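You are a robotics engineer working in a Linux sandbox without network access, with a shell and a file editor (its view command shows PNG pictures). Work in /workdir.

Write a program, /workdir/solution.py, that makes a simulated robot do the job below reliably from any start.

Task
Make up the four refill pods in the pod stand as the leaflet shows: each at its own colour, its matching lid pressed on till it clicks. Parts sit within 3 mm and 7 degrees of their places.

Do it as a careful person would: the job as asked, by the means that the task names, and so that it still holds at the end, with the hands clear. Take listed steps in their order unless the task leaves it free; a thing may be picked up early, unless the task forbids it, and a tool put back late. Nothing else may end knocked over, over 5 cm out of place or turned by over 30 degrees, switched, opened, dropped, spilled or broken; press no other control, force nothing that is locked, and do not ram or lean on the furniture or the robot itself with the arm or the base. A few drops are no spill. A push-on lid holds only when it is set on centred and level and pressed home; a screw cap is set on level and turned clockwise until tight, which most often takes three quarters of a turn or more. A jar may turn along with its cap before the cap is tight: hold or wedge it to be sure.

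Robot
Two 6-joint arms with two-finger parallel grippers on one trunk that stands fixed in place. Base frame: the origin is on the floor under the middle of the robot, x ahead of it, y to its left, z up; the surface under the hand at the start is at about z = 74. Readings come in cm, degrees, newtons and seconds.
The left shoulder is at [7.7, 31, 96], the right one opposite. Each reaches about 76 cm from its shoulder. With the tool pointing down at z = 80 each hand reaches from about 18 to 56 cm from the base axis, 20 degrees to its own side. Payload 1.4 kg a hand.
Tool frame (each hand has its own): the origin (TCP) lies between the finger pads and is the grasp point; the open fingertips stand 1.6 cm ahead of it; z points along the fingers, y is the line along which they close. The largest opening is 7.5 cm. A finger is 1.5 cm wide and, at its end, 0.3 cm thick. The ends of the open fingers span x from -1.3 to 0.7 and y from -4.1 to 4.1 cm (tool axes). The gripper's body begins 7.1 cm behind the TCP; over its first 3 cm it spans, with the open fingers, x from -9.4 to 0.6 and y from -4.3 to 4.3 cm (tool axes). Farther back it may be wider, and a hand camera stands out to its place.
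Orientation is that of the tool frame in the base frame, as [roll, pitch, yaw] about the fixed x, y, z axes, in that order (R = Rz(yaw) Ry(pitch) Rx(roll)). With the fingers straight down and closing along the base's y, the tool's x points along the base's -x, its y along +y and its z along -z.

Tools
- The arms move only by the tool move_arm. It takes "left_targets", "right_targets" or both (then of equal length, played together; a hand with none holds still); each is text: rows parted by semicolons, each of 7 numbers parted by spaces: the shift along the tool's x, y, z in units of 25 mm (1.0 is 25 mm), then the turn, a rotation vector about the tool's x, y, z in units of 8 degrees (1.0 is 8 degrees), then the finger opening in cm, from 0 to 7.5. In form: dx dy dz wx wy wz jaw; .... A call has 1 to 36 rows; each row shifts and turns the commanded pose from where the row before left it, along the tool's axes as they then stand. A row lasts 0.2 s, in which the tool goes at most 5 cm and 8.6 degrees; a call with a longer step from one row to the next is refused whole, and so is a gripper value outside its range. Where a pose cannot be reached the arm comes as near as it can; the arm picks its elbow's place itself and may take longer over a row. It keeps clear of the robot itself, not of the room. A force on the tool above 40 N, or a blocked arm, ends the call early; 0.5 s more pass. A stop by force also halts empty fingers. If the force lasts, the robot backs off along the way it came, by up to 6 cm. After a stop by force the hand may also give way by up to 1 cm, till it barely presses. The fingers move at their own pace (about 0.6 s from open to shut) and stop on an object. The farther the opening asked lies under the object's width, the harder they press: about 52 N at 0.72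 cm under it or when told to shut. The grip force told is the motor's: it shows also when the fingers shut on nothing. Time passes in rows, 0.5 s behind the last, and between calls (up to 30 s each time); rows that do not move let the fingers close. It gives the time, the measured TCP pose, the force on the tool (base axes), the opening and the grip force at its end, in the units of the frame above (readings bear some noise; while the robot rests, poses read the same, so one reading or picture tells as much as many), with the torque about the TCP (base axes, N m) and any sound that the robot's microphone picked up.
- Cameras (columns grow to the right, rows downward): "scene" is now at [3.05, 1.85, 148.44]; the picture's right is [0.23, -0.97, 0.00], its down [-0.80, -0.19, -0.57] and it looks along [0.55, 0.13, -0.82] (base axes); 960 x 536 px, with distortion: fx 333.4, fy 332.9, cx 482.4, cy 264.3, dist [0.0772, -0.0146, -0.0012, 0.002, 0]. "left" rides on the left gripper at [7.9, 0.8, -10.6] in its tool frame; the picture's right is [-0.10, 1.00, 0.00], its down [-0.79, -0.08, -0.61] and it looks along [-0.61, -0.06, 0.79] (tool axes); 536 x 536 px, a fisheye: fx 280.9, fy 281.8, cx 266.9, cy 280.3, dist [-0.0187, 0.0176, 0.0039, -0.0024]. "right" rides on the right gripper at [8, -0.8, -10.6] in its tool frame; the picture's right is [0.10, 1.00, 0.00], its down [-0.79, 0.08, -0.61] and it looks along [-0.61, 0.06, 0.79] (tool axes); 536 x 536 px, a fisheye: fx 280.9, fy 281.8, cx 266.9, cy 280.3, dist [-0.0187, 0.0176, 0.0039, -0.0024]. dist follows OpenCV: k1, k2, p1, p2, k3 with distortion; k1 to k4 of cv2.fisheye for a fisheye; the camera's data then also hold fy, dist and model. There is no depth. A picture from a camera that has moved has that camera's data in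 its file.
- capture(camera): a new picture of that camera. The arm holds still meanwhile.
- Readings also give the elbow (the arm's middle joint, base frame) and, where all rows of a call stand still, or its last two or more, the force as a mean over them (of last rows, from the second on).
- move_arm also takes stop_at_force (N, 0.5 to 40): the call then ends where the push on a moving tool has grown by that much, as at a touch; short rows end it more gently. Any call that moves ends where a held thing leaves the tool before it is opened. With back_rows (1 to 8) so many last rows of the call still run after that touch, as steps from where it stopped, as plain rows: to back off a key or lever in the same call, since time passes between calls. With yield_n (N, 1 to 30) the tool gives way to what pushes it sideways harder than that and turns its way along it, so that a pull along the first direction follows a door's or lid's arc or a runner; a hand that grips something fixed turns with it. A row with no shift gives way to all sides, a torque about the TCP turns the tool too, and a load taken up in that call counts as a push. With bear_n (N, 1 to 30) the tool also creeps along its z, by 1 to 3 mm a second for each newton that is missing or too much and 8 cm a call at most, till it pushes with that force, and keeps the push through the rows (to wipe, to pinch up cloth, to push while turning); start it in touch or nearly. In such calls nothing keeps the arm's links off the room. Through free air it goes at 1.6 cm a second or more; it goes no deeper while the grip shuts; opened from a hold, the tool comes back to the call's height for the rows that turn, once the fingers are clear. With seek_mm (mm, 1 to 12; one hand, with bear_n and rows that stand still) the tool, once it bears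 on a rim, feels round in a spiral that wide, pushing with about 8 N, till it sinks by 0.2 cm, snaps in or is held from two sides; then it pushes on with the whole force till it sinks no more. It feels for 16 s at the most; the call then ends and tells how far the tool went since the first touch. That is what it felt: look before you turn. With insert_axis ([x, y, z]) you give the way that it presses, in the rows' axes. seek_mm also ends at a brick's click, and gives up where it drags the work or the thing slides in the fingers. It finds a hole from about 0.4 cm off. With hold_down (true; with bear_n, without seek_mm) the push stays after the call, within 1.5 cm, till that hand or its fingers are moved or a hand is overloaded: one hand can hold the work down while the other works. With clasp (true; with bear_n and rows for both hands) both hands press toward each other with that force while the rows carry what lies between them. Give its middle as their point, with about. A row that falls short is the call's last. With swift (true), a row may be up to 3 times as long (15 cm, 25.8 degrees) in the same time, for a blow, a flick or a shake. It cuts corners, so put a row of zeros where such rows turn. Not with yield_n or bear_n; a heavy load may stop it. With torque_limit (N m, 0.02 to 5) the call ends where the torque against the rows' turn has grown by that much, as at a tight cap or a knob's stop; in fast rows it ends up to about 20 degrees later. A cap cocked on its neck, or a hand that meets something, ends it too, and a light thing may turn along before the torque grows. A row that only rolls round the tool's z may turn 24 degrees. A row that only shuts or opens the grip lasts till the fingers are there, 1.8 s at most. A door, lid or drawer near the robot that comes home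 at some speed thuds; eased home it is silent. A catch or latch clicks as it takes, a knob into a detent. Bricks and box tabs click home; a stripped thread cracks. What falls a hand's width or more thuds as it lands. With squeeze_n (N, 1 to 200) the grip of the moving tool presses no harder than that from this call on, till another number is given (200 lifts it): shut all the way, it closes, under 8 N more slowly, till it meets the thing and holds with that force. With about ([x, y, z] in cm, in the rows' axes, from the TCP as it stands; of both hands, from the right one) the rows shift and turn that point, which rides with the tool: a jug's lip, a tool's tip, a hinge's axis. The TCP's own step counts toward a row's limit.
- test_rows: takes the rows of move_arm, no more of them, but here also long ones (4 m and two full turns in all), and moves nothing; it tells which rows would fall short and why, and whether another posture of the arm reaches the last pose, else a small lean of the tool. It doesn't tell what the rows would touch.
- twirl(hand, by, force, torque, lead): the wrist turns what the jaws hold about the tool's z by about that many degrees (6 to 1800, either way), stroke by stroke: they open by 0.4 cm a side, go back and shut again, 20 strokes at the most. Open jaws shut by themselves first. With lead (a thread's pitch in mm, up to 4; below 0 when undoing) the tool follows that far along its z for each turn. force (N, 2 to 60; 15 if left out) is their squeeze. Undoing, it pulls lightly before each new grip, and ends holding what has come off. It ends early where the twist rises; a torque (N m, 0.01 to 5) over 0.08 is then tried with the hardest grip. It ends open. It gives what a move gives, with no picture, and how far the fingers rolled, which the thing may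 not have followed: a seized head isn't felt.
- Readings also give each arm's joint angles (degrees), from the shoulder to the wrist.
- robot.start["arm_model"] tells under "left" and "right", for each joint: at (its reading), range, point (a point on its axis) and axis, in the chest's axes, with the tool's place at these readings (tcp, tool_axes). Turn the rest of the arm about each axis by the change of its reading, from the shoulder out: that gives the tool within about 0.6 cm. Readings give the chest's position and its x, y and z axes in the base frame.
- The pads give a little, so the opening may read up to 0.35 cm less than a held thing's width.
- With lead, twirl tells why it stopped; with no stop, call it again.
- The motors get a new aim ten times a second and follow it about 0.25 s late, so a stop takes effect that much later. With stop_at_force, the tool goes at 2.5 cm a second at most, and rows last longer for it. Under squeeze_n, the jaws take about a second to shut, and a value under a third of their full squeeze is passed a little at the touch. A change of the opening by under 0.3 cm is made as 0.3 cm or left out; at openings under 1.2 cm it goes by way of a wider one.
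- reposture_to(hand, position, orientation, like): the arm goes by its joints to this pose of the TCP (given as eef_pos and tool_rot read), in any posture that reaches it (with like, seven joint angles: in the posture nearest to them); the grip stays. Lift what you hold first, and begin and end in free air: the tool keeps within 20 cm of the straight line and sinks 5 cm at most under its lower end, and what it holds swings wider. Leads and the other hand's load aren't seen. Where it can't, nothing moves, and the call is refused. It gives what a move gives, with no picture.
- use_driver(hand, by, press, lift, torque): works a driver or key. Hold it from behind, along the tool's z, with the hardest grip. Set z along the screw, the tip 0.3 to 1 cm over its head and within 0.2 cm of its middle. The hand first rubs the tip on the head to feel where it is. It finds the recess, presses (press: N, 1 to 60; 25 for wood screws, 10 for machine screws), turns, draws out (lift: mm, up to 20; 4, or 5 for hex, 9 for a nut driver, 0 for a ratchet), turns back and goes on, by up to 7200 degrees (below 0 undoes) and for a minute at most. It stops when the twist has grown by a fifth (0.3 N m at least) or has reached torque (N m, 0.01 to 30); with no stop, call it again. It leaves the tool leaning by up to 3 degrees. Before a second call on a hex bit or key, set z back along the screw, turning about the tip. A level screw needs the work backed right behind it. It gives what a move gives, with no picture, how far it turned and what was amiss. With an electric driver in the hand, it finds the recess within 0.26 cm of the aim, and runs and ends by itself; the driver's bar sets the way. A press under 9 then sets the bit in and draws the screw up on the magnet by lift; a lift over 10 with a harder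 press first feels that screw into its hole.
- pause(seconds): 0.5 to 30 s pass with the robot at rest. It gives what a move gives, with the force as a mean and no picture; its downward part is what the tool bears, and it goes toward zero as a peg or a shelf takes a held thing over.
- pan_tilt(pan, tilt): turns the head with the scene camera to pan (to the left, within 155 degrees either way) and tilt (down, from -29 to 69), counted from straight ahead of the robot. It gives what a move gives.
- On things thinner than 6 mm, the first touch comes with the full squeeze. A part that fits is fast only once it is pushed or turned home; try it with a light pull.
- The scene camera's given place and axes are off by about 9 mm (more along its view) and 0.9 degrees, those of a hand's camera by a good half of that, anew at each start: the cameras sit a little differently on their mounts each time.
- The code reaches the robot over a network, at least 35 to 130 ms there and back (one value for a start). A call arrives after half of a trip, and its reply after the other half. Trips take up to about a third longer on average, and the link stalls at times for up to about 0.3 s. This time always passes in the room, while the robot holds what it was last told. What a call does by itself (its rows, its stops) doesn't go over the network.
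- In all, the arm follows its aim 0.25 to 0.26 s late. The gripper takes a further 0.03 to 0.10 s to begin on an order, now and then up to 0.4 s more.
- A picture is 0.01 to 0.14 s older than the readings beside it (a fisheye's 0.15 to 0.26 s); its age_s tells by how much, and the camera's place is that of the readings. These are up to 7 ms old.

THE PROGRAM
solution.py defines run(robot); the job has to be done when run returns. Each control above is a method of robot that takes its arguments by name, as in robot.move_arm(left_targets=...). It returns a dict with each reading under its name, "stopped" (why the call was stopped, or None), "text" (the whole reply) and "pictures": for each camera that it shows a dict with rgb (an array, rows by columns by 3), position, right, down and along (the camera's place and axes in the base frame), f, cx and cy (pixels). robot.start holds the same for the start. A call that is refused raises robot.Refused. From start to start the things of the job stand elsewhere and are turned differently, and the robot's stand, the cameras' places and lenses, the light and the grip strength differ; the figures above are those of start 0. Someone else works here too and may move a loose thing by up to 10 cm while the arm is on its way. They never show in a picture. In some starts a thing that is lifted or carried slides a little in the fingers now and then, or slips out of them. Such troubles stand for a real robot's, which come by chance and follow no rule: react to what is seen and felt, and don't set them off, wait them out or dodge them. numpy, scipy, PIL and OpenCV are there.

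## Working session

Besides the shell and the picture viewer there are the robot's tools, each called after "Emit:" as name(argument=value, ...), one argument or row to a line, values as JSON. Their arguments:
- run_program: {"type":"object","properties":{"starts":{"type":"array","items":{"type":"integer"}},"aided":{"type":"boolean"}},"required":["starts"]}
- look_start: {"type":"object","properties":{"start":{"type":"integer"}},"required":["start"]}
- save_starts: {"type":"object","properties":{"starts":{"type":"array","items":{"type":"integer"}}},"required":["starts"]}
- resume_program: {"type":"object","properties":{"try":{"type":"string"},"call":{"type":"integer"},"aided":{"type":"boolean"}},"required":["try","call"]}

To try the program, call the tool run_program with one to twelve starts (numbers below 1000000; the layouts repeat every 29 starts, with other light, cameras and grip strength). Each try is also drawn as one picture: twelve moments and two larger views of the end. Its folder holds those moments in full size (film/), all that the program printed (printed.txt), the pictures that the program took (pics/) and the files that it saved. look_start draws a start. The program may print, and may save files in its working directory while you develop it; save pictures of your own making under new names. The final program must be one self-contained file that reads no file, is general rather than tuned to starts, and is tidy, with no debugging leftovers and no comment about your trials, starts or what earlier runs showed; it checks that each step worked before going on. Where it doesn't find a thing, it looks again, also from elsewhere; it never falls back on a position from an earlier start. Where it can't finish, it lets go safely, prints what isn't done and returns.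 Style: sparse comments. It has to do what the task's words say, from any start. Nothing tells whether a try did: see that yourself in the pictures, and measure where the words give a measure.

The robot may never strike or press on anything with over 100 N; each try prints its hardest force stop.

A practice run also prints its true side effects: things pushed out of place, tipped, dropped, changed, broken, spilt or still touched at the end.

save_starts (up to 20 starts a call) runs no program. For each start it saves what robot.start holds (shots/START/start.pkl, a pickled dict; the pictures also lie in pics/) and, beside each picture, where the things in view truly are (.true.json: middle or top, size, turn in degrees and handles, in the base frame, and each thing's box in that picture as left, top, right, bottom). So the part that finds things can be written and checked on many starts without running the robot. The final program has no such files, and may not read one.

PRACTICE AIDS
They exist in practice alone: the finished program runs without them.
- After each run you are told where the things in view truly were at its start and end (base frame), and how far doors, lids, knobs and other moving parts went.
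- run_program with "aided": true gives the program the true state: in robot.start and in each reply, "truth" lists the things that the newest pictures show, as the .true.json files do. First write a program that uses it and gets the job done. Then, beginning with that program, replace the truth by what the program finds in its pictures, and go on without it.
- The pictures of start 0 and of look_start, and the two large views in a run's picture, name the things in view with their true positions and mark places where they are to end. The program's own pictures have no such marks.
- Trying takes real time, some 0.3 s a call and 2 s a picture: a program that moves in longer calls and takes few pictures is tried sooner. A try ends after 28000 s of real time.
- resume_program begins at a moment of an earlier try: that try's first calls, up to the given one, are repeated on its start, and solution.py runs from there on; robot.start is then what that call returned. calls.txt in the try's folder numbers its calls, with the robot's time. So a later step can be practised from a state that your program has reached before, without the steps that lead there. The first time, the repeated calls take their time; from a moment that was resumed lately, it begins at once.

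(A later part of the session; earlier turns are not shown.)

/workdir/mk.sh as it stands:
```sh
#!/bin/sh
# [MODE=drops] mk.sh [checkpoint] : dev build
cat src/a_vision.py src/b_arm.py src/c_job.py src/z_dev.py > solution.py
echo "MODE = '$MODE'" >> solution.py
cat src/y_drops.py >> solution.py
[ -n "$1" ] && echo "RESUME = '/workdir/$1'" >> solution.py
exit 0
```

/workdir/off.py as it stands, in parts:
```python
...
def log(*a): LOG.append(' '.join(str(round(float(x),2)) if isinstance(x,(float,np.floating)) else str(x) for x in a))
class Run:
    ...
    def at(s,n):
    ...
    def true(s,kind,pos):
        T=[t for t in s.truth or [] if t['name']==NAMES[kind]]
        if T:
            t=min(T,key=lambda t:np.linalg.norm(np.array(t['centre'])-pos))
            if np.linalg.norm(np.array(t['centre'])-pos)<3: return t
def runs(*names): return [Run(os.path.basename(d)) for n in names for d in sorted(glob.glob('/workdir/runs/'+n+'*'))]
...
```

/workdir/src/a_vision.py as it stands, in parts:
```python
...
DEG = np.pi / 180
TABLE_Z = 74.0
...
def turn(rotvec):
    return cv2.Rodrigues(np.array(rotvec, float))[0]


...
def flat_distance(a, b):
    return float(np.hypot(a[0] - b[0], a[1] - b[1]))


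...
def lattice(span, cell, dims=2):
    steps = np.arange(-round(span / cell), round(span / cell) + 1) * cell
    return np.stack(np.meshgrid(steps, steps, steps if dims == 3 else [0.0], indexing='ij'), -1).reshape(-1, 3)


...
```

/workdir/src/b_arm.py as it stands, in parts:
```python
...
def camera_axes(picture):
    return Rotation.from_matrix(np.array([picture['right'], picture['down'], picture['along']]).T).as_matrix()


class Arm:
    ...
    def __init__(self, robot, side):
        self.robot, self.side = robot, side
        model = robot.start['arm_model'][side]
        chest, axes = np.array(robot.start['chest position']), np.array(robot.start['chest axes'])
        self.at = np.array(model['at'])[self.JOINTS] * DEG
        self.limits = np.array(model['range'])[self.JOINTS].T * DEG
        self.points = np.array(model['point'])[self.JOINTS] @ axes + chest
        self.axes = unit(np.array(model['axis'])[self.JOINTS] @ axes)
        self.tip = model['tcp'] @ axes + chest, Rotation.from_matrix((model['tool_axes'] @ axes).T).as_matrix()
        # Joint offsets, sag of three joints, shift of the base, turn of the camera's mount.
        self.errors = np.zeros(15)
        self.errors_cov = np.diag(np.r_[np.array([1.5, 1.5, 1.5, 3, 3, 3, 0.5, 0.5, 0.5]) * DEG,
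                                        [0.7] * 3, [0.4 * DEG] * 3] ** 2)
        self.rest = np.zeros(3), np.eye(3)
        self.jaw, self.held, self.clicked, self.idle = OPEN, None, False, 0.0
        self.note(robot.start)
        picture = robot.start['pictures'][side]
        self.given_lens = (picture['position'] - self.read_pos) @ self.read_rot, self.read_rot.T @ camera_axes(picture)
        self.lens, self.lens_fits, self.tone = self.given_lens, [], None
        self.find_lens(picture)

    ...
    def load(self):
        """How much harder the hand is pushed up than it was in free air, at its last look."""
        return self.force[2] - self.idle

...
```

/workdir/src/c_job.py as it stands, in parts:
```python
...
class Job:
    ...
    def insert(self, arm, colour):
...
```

```bash
cd /workdir && export OMP_NUM_THREADS=1 OPENBLAS_NUM_THREADS=1 && cat > tmp/t40.py <<'E'
import cv2,numpy as np,pickle
d='/workdir/runs/017_start24/'
ims=[cv2.resize(cv2.imread(d+'v%03d.jpg'%n),None,fx=.5,fy=.5,interpolation=cv2.INTER_AREA) for n in (377,384,387,537,549,558)]
cv2.imwrite('/workdir/tmp/a.png',np.vstack([np.hstack(ims[:3]),np.hstack(ims[3:])]))
L=pickle.load(open(d+'rec.pkl','rb'))
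for n in list(range(556,564))+[619,622,623]:
    name,k,r=L['rec'][n-1]
    if 'right_eef_pos' in r: print(n,name,r['right_eef_pos'],r['right_tool_rot'],r['right_elbow'],r['right_joint angles'])
E
python3 tmp/t40.py
```

```text
556 move_arm [32.58, -30.12, 81.91] [-179.0, -30.3, -179.5] [27.3, -29.8, 114.1] [0.4, 46.8, 0.0, 89.6, 73.8, 91.0, -0.1]
557 pause [32.58, -30.12, 81.91] [-179.0, -30.3, -179.5] [27.3, -29.8, 114.1] [0.4, 46.8, 0.0, 89.6, 73.8, 91.0, -0.1]
559 move_arm [31.92, -40.18, 83.52] [-179.2, -4.9, 143.7] [17.6, -35.11, 120.2] [-23.6, 23.7, 0.0, 111.3, 49.9, 89.7, 12.6]
560 move_arm [32.01, -40.32, 83.59] [-179.4, -3.8, 143.4] [17.19, -34.91, 120.29] [-23.8, 22.8, 0.0, 112.1, 48.9, 89.8, 12.9]
561 move_arm [32.7, -20.11, 81.83] [-179.5, -30.0, 172.4] [27.19, -25.4, 113.58] [12.3, 48.1, 0.0, 87.0, 73.6, 80.7, 17.3]
562 pause [32.71, -20.12, 81.83] [-179.5, -30.0, 172.4] [27.19, -25.4, 113.58] [12.3, 48.1, 0.0, 87.0, 73.6, 80.7, 17.3]
619 move_arm [42.46, -39.45, 82.56] [-179.8, -32.0, -114.9] [27.69, -29.01, 113.61] [2.7, 48.2, 0.0, 84.4, 63.3, 118.1, -58.5]
622 move_arm [49.92, -36.29, 83.96] [178.4, -12.3, 93.7] [27.09, -36.8, 113.0] [-17.9, 49.8, 0.0, 68.6, 64.7, 78.0, 68.3]
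623 move_arm [49.91, -34.59, 84.4] [178.2, -19.9, 96.1] [28.02, -37.09, 111.91] [-17.9, 53.0, 0.0, 64.5, 69.2, 71.1, 65.2]
```

View /workdir/tmp/a.png

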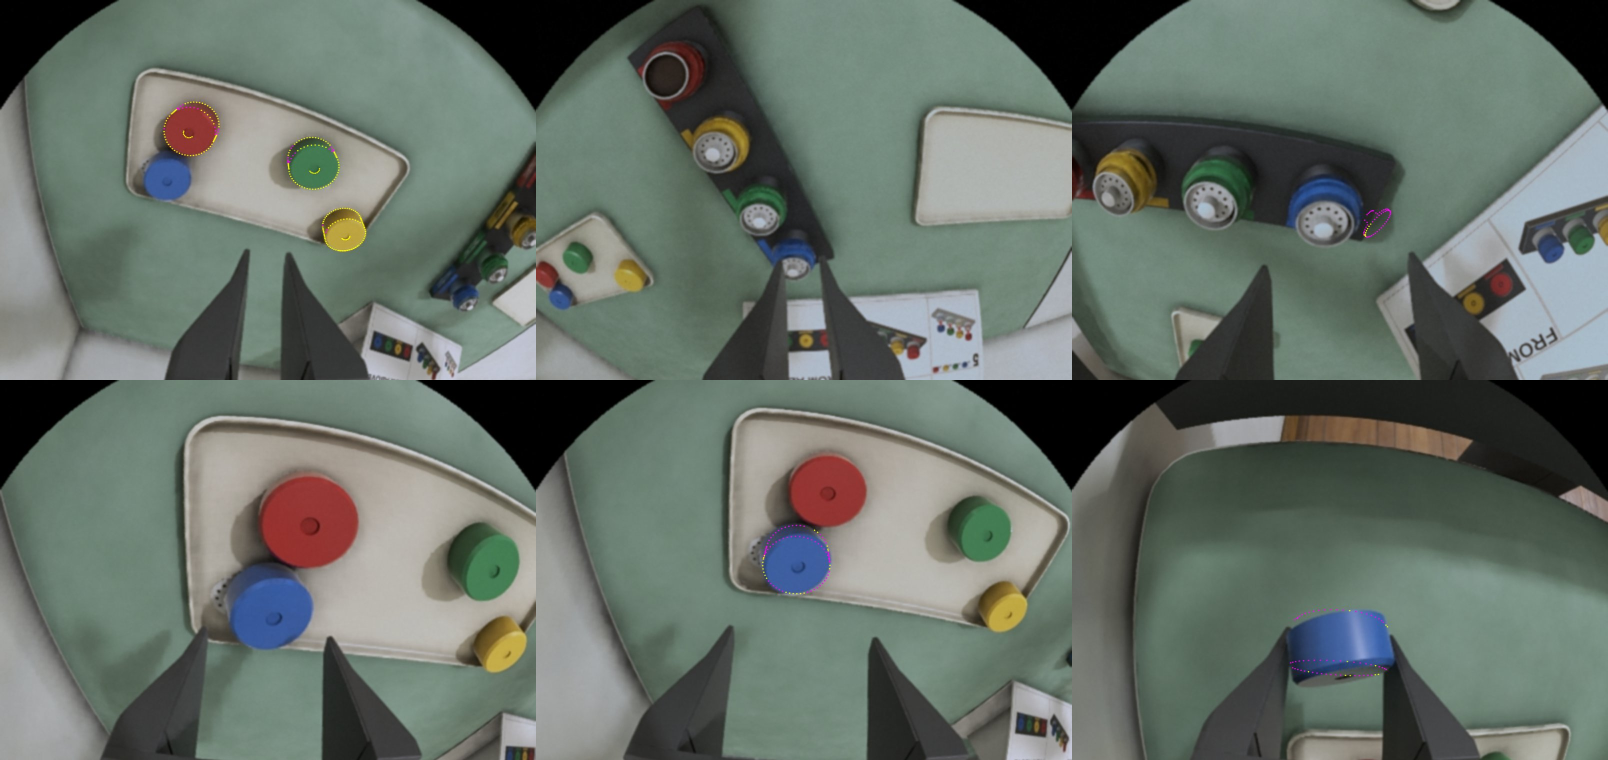

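```bash
cd /workdir && export OMP_NUM_THREADS=1 OPENBLAS_NUM_THREADS=1 && ls shots | tr '\n' ' '; ls shots/24 shots/24/pics; cat > tmp/t41.py <<'E'
import cv2,numpy as np,pickle,glob
ims=[cv2.imread('/workdir/shots/%d/pics/000_scene.png'%s) for s in (24,3,7,12)]
ims=[cv2.resize(i,None,fx=.8,fy=.8,interpolation=cv2.INTER_AREA) for i in ims]
cv2.imwrite('/workdir/tmp/a.png',np.vstack([np.hstack(ims[:2]),np.hstack(ims[2:])]))
E
python3 tmp/t41.py
```

```text
0 1 10 11 12 13 14 15 16 17 18 19 2 20 21 22 23 24 25 26 27 28 3 4 5 6 7 8 9 shots/24:
pics
start.pkl

shots/24/pics:
000_left.json
000_left.png
000_left.true.json
000_right.json
000_right.png
000_right.true.json
000_scene.json
000_scene.png
000_scene.true.json
```

View /workdir/tmp/a.png

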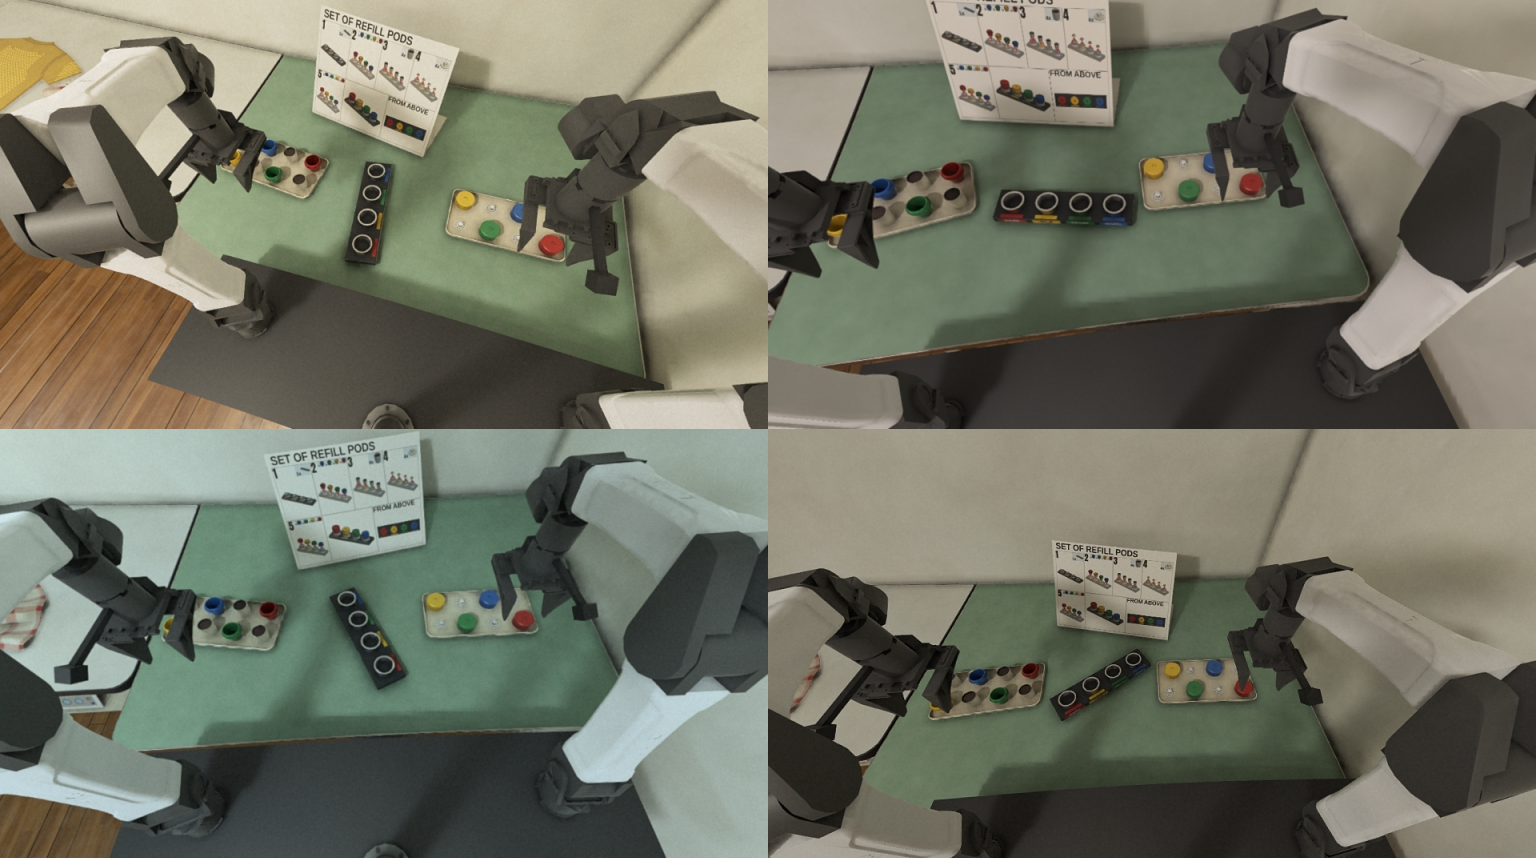

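```bash
cd /workdir && export OMP_NUM_THREADS=1 OPENBLAS_NUM_THREADS=1 && cat > tmp/t42.py <<'E'
import cv2,numpy as np,pickle,json
out=[]
for s in range(29):
    S=pickle.load(open('/workdir/shots/%d/start.pkl'%s,'rb')); p=S['pictures']['scene']
    R=np.array([p['right'],p['down'],p['along']]); K=np.array([[p['f'],0,p['cx']],[0,p['fy'],p['cy']],[0,0,1]])
    X,Y=np.meshgrid(np.arange(90,10,-.5),np.arange(85,-65,-.5),indexing='ij')
    P=(np.stack([X,Y,74+0*X],-1).reshape(-1,3)-p['position'])@R.T
    uv=cv2.projectPoints(P,np.zeros(3),np.zeros(3),K,np.array(p['dist']))[0].reshape(*X.shape,2).astype(np.float32)
    im=cv2.remap(p['rgb'][...,::-1].copy(),uv[...,0],uv[...,1],cv2.INTER_LINEAR)
    for y in (-40,-50,60,70): cv2.line(im,(int((85-y)*2),0),(int((85-y)*2),160),(0,0,255),1)
    for x in (20,): cv2.line(im,(0,int((90-x)*2)),(300,int((90-x)*2)),(255,0,0),1)
    cv2.putText(im,str(s),(2,14),0,.5,(0,0,0),1); out.append(im)
out.append(out[0]*0)
cv2.imwrite('/workdir/tmp/a.png',np.vstack([np.hstack(out[i:i+5]) for i in range(0,30,5)]))
E
python3 tmp/t42.py
```

```text
(no output)
```

View /workdir/tmp/a.png

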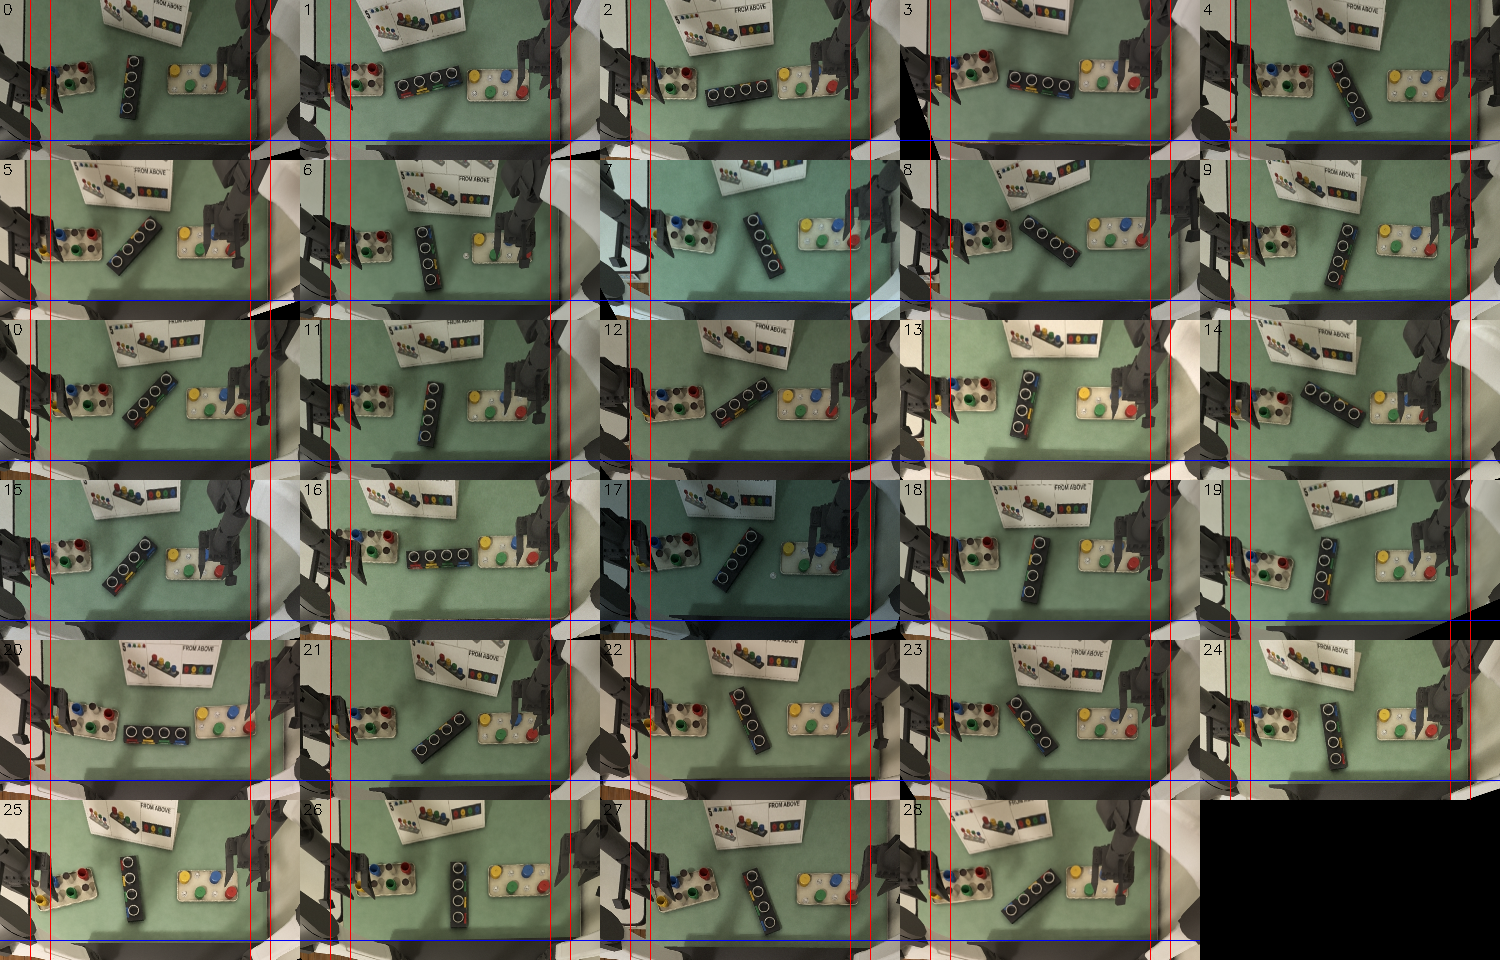

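```bash
cd /workdir && export OMP_NUM_THREADS=1 OPENBLAS_NUM_THREADS=1 && ls runs | tr '\n' ' '; cat tmp/t33.py; cat > tmp/t43.py <<'E'
import pickle,glob
for d in sorted(glob.glob('/workdir/runs/012*')):
    L=pickle.load(open(d+'/rec.pkl','rb')); last={}
    seen=set()
    for i,(n,k,r) in enumerate(L['rec']):
        for t in r.get('truth') or []:
            if t.get('tilt',0)>4 and t['foot_top_z'][0]<75.6 and t['name']=='pod lid':
                key=(t['name'],round(t['centre'][0]),round(t['centre'][1]),t['tilt'])
                if key not in seen: seen.add(key); print(d[-11:],i+1,key,t['foot_top_z'])
E
python3 tmp/t43.py
```

```text
002_start1 004_start1 005_start1 005_start7 006_start1 007_start3 008_start3 009_start16 009_start4 010_start0 010_start10 010_start13 010_start21 010_start25 010_start4 011_start11 011_start12 011_start14 011_start15 011_start17 011_start18 011_start19 011_start2 011_start5 011_start6 011_start8 011_start9 012_start20 012_start22 012_start23 012_start24 013_start14 013_start26 013_start27 013_start28 013_start6 014_start24 015_start24 016_start24 017_start24 import sys,time; sys.path.insert(0,'/workdir'); sys.path.insert(0,'/workdir/tmp')
from strays import *
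ims=[];R={}
for name,n,t,c,up,vp,vr in pickle.load(open('/workdir/tmp/strays.pkl','rb')):
    want=KIND[t['name']]
    if want not in sys.argv[2:]: continue
    r=R.get(name) or R.setdefault(name,Run(name)); job,arm=r.at(n); v=job.look(arm); v.pos,v.rot=vp,vr; up=thaw(up,{},None)
    false=[(str(p),round(float(p.match),2)) for p in up if flat_distance(p.middle(),c)<2.5]
    v.occluders=[job.stand]+[p for p in up if flat_distance(p.middle(),c)>=2.5]
    v.blank(v.occluders[1:])
    col=max(COLOURS,key=lambda k:v.share(k,c+lattice(1.5,.3))) if want in('cup','lid') else None
    t0=time.time(); p=v.find_fallen(want,col,c,3.0); dt=time.time()-t0
    if p is None: print(len(ims),r.name[-2:],n,'t',t['tilt'],'NONE',false)
    else:
        v.fits=v.try_rests(want,col,p.middle())
        sc=sorted([(round(float(q.match),1),round(q.lean()/DEG),round(np.arctan2(q.rot[1,2],q.rot[0,2])/DEG)) for q in v.fits])[::-1]
        alt=[x for x in sc if abs(x[1]-sc[0][1])>35 or 30<x[1]<150 and abs((x[2]-sc[0][2]+180)%360-180)>40][:1]
        print(len(ims),r.name[-2:],n,'t%d'%t['tilt'],'e%.1f'%np.linalg.norm(p.middle()-c),*sc[0],'|',*alt[0],false or '',flush=True)
    im=cv2.copyMakeBorder(overlay(v,[p] if p else [],3),200,200,200,200,0); x,y=(v.project(c)*3).astype(int)+200
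    im=cv2.resize(im[y-120:y+120,x-120:x+120],(160,160),interpolation=cv2.INTER_AREA); cv2.putText(im,str(len(ims)),(3,15),0,.55,(255,255,255),2); ims.append(im)
print(dt)
while len(ims)%10: ims.append(ims[0]*0)
cv2.imwrite('/workdir/tmp/%s.png'%sys.argv[1],np.vstack([np.hstack(ims[i:i+10]) for i in range(0,len(ims),10)]))
```

```bash
cd /workdir && export OMP_NUM_THREADS=1 OPENBLAS_NUM_THREADS=1 && ./mk.sh && cat > tmp/t44.py <<'E'
import sys; sys.path.insert(0,'/workdir')
from off import *
def wrist(arm,q):
    rot, shift, points = np.eye(3), np.zeros(3), []
    for point, axis, angle in zip(arm.points, arm.axes, q - arm.at):
        points.append(rot @ point + shift); rot = rot @ turn(axis * angle); shift = points[-1] - rot @ point
    return np.array(points), rot @ arm.tip[0] + shift
for r in runs('017','013','011'):
    job,arm=r.at(min(r.states)); res={'left':[],'right':[]}
    for i,(n,k,x) in enumerate(r.rec):
        for arm in job.arms:
            if arm.side+'_joint angles' in x:
                P,t=wrist(arm,np.array(x[arm.side+'_joint angles'])[arm.JOINTS]*DEG)
                res[arm.side].append((flat_distance(P[4],P[0]),P[2:,1].min(),i+1,*P[4]))
    if r.name.startswith('017'): print(P,t)
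    L,R=np.array(res['left']),np.array(res['right'])
    print(r.name,'left near',L[L[:,0].argmin()],'right near',R[:,0].min().round(1),'right y',R[R[:,1].argmin()][1:3], 'start',R[0,1].round(1))
E
timeout 550 python3 tmp/t44.py; grep -E "spot|#125|#126" runs/017_start24/debug.txt | head -12 | cut -c1-250
```

```text
[[  6.   -30.    91.92]
 [  8.   -29.97  96.01]
 [  7.73 -29.97 122.41]
 [ 32.74 -29.58 119.18]
 [ 36.91 -29.51 111.91]
 [ 33.06 -29.66 108.26]] [ 29.06 -30.02  95.04]
017_start24 left near [ 22.23  24.85 125.    27.62  24.85 100.44] right near 30.9 right y [-45.58 626.  ] start -30.0
013_start14 left near [ 33.5   31.71 264.    36.47  43.95 111.9 ] right near 30.9 right y [-29.99 170.  ] start -25.4
013_start26 left near [ 33.66  31.89 160.    36.92  43.37 111.63] right near 31.3 right y [-35.94 215.  ] start -31.9
013_start27 left near [ 33.28  31.63 215.    36.47  43.45 112.27] right near 31.5 right y [-41.29 281.  ] start -35.3
013_start28 left near [ 31.11  27.5   71.    37.02  27.5  101.24] right near 30.9 right y [-29.98 342.  ] start -25.6
013_start6 left near [ 31.15  17.78  75.    34.64  17.78 101.11] right near 30.8 right y [-29.96 351.  ] start -25.3
011_start11 left near [ 27.49  21.73  59.    32.2   21.73 101.4 ] right near 31.0 right y [-29.95 135.  ] start -26.8
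011_start12 left near [ 33.51  31.81 357.    36.8   43.21 111.73] right near 30.7 right y [-30.27 140.  ] start -29.0
011_start14 left near [ 33.71  31.76 234.    36.8   43.71 112.06] right near 31.2 right y [-30.61 193.  ] start -25.4
011_start15 left near [ 32.73  31.78 240.    35.46  44.25 111.34] right near 30.4 right y [-30.05 231.  ] start -26.5
011_start17 left near [ 32.73  31.66 160.    35.86  43.42 111.26] right near 30.4 right y [-30.48 209.  ] start -26.4
011_start18 left near [28.75 19.04 58.   32.58 19.04 98.61] right near 30.9 right y [-30.56 234.  ] start -27.8
011_start19 left near [ 33.02  31.84 277.    36.24  43.23 110.54] right near 31.0 right y [-30.69 209.  ] start -27.0
011_start2 left near [ 30.4   17.92 138.    33.91  17.92 110.83] right near 30.0 right y [-36.65 155.  ] start -27.8
011_start5 left near [ 33.14  31.88 122.    36.12  43.8  111.33] right near 31.4 right y [-30.66 191.  ] start -27.2
011_start6 left near [ 30.4   18.12 385.    33.97  18.12 110.77] right near 30.8 right y [-36.15 402.  ] start -25.3
011_start8 left near [ 33.93  31.94 220.    37.14  43.43 112.  ] right near 31.0 right y [-36.2 335. ] start -29.3
011_start9 left near [ 33.04  15.21 127.    35.54  15.21 102.08] right near 30.8 right y [-30.7 209. ] start -28.9
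#21 spot yellow cup [31.91 30.04 80.8 ] lean 0.47 head -82.98 m 0.0 TRUE [30.9, 29.7] [78.6, 82.4] tilt 3
#102 spot basket [31.9  29.9  80.66] lean 83.21 head 30.05 m 0.0 TRUE [30.6, 29.5] [78.1, 83.7] tilt 83
   #125 ["left hand out of reach, approached as far as the arm can: row 16 (row 16: the arm would meet the robot's body; short by 1.8 cm and 0.0 degrees)"]
   #126 ["left hand out of reach, approached as far as the arm can: row 1 (row 1: the arm would meet the robot's body; short by 1.7 cm and 1.0 degrees)"]
#126 TROUBLE the left hand did not get to its place
#129 spot basket [31.99 37.91 80.93] lean 9.28 head 49.64 m 0.0 TRUE [30.7, 37.3] [78.9, 83.5] tilt 10
#175 spot basket [31.87 37.91 80.65] lean 83.02 head -25.96 m 0.0 TRUE [31.0, 37.5] [78.1, 83.7] tilt 83
#200 spot basket [31.7  37.93 81.14] lean 9.27 head -26.33 m 0.0 TRUE [30.2, 37.5] [78.8, 83.4] tilt 10
#247 spot basket [31.93 38.03 81.17] lean 8.48 head -131.91 m 0.0 TRUE [30.7, 37.8] [78.7, 83.4] tilt 11
#311 spot disc [31.96  0.1  79.34] lean 0.65 head 32.46 m 0.0 TRUE [32.5, -0.2] [78.5, 79.7] tilt 1
#350 spot disc [31.74  0.04 79.42] lean 0.31 head -171.76 m 0.0 TRUE [32.3, -0.4] [78.7, 79.9] tilt 1
#558 spot blue lid [ 32.07 -30.06  81.6 ] lean 105.72 head -179.84 m 0.0 TRUE [44.9, -26.8] [74.4, 76.7] tilt 0
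```

```bash
cd /workdir && export OMP_NUM_THREADS=1 OPENBLAS_NUM_THREADS=1 && cat > tmp/t45.py <<'E'
import sys; sys.path.insert(0,'/workdir')
from off import *
def wall_y(picture):
    """Where the table ends at the wall on its right, as the scene camera shows it."""
    points = lattice(46, 1.0) + [42, -30, TABLE_Z]
    points = points[np.abs(points[:, 0] - 42) < 20]
    lens = np.array([[picture['f'], 0, picture['cx']], [0, picture['fy'], picture['cy']], [0, 0, 1]])
    uv = cv2.projectPoints((points - picture['position']) @ camera_axes(picture), np.zeros(3), np.zeros(3),
                           lens, np.array(picture['dist']))[0].reshape(-1, 93, 2)
    rgb = cv2.remap(cv2.blur(picture['rgb'], (3, 3)), uv.astype(np.float32), None, cv2.INTER_LINEAR) + 1.0
    tone = np.median(rgb[:14, 46:].reshape(-1, 3), 0)
    alike=(np.log(rgb / tone).std(2) < 0.035)
    table = cv2.morphologyEx(alike.astype(np.uint8), cv2.MORPH_OPEN, np.ones((4, 4)))
    return points[:, 1][table.ravel() > 0].min(), rgb, table,alike
out=[]
for s in range(29):
    S=pickle.load(open('/workdir/shots/%d/start.pkl'%s,'rb')); p=S['pictures']['scene']
    y,rgb,t,al=wall_y(p)
    T=[x['centre'][1] for x in __import__('json').load(open('/workdir/shots/%d/pics/000_right.true.json'%s)) if x['name']=='pod lid'] if 0 else []
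    print(s,y,end='; ')
    im=np.vstack([rgb[::-1,::-1,::-1],np.repeat((t*120+al*120)[::-1,::-1,None],3,2)]).astype(np.uint8)
    im=cv2.resize(im,None,fx=2.5,fy=2.5,interpolation=cv2.INTER_NEAREST); x=int((16-y+.5)*2.5); cv2.line(im,(x,0),(x,200),(0,0,255),1); out.append(im)
out.append(out[0]*0)
cv2.imwrite('/workdir/tmp/a.png',np.vstack([np.hstack(out[i:i+6]) for i in range(0,30,6)]))
E
timeout 550 python3 tmp/t45.py
```

```text
0 -41.0; 1 -43.0; 2 -48.0; 3 -49.0; 4 -52.0; 5 -47.0; 6 -42.0; 7 -58.0; 8 -52.0; 9 -46.0; 10 -51.0; 11 -41.0; 12 -47.0; 13 -47.0; 14 -44.0; 15 -41.0; 16 -48.0; 17 -50.0; 18 -48.0; 19 -46.0; 20 -55.0; 21 -48.0; 22 -52.0; 23 -46.0; 24 -47.0; 25 -47.0; 26 -53.0; 27 -57.0; 28 -42.0; 
```

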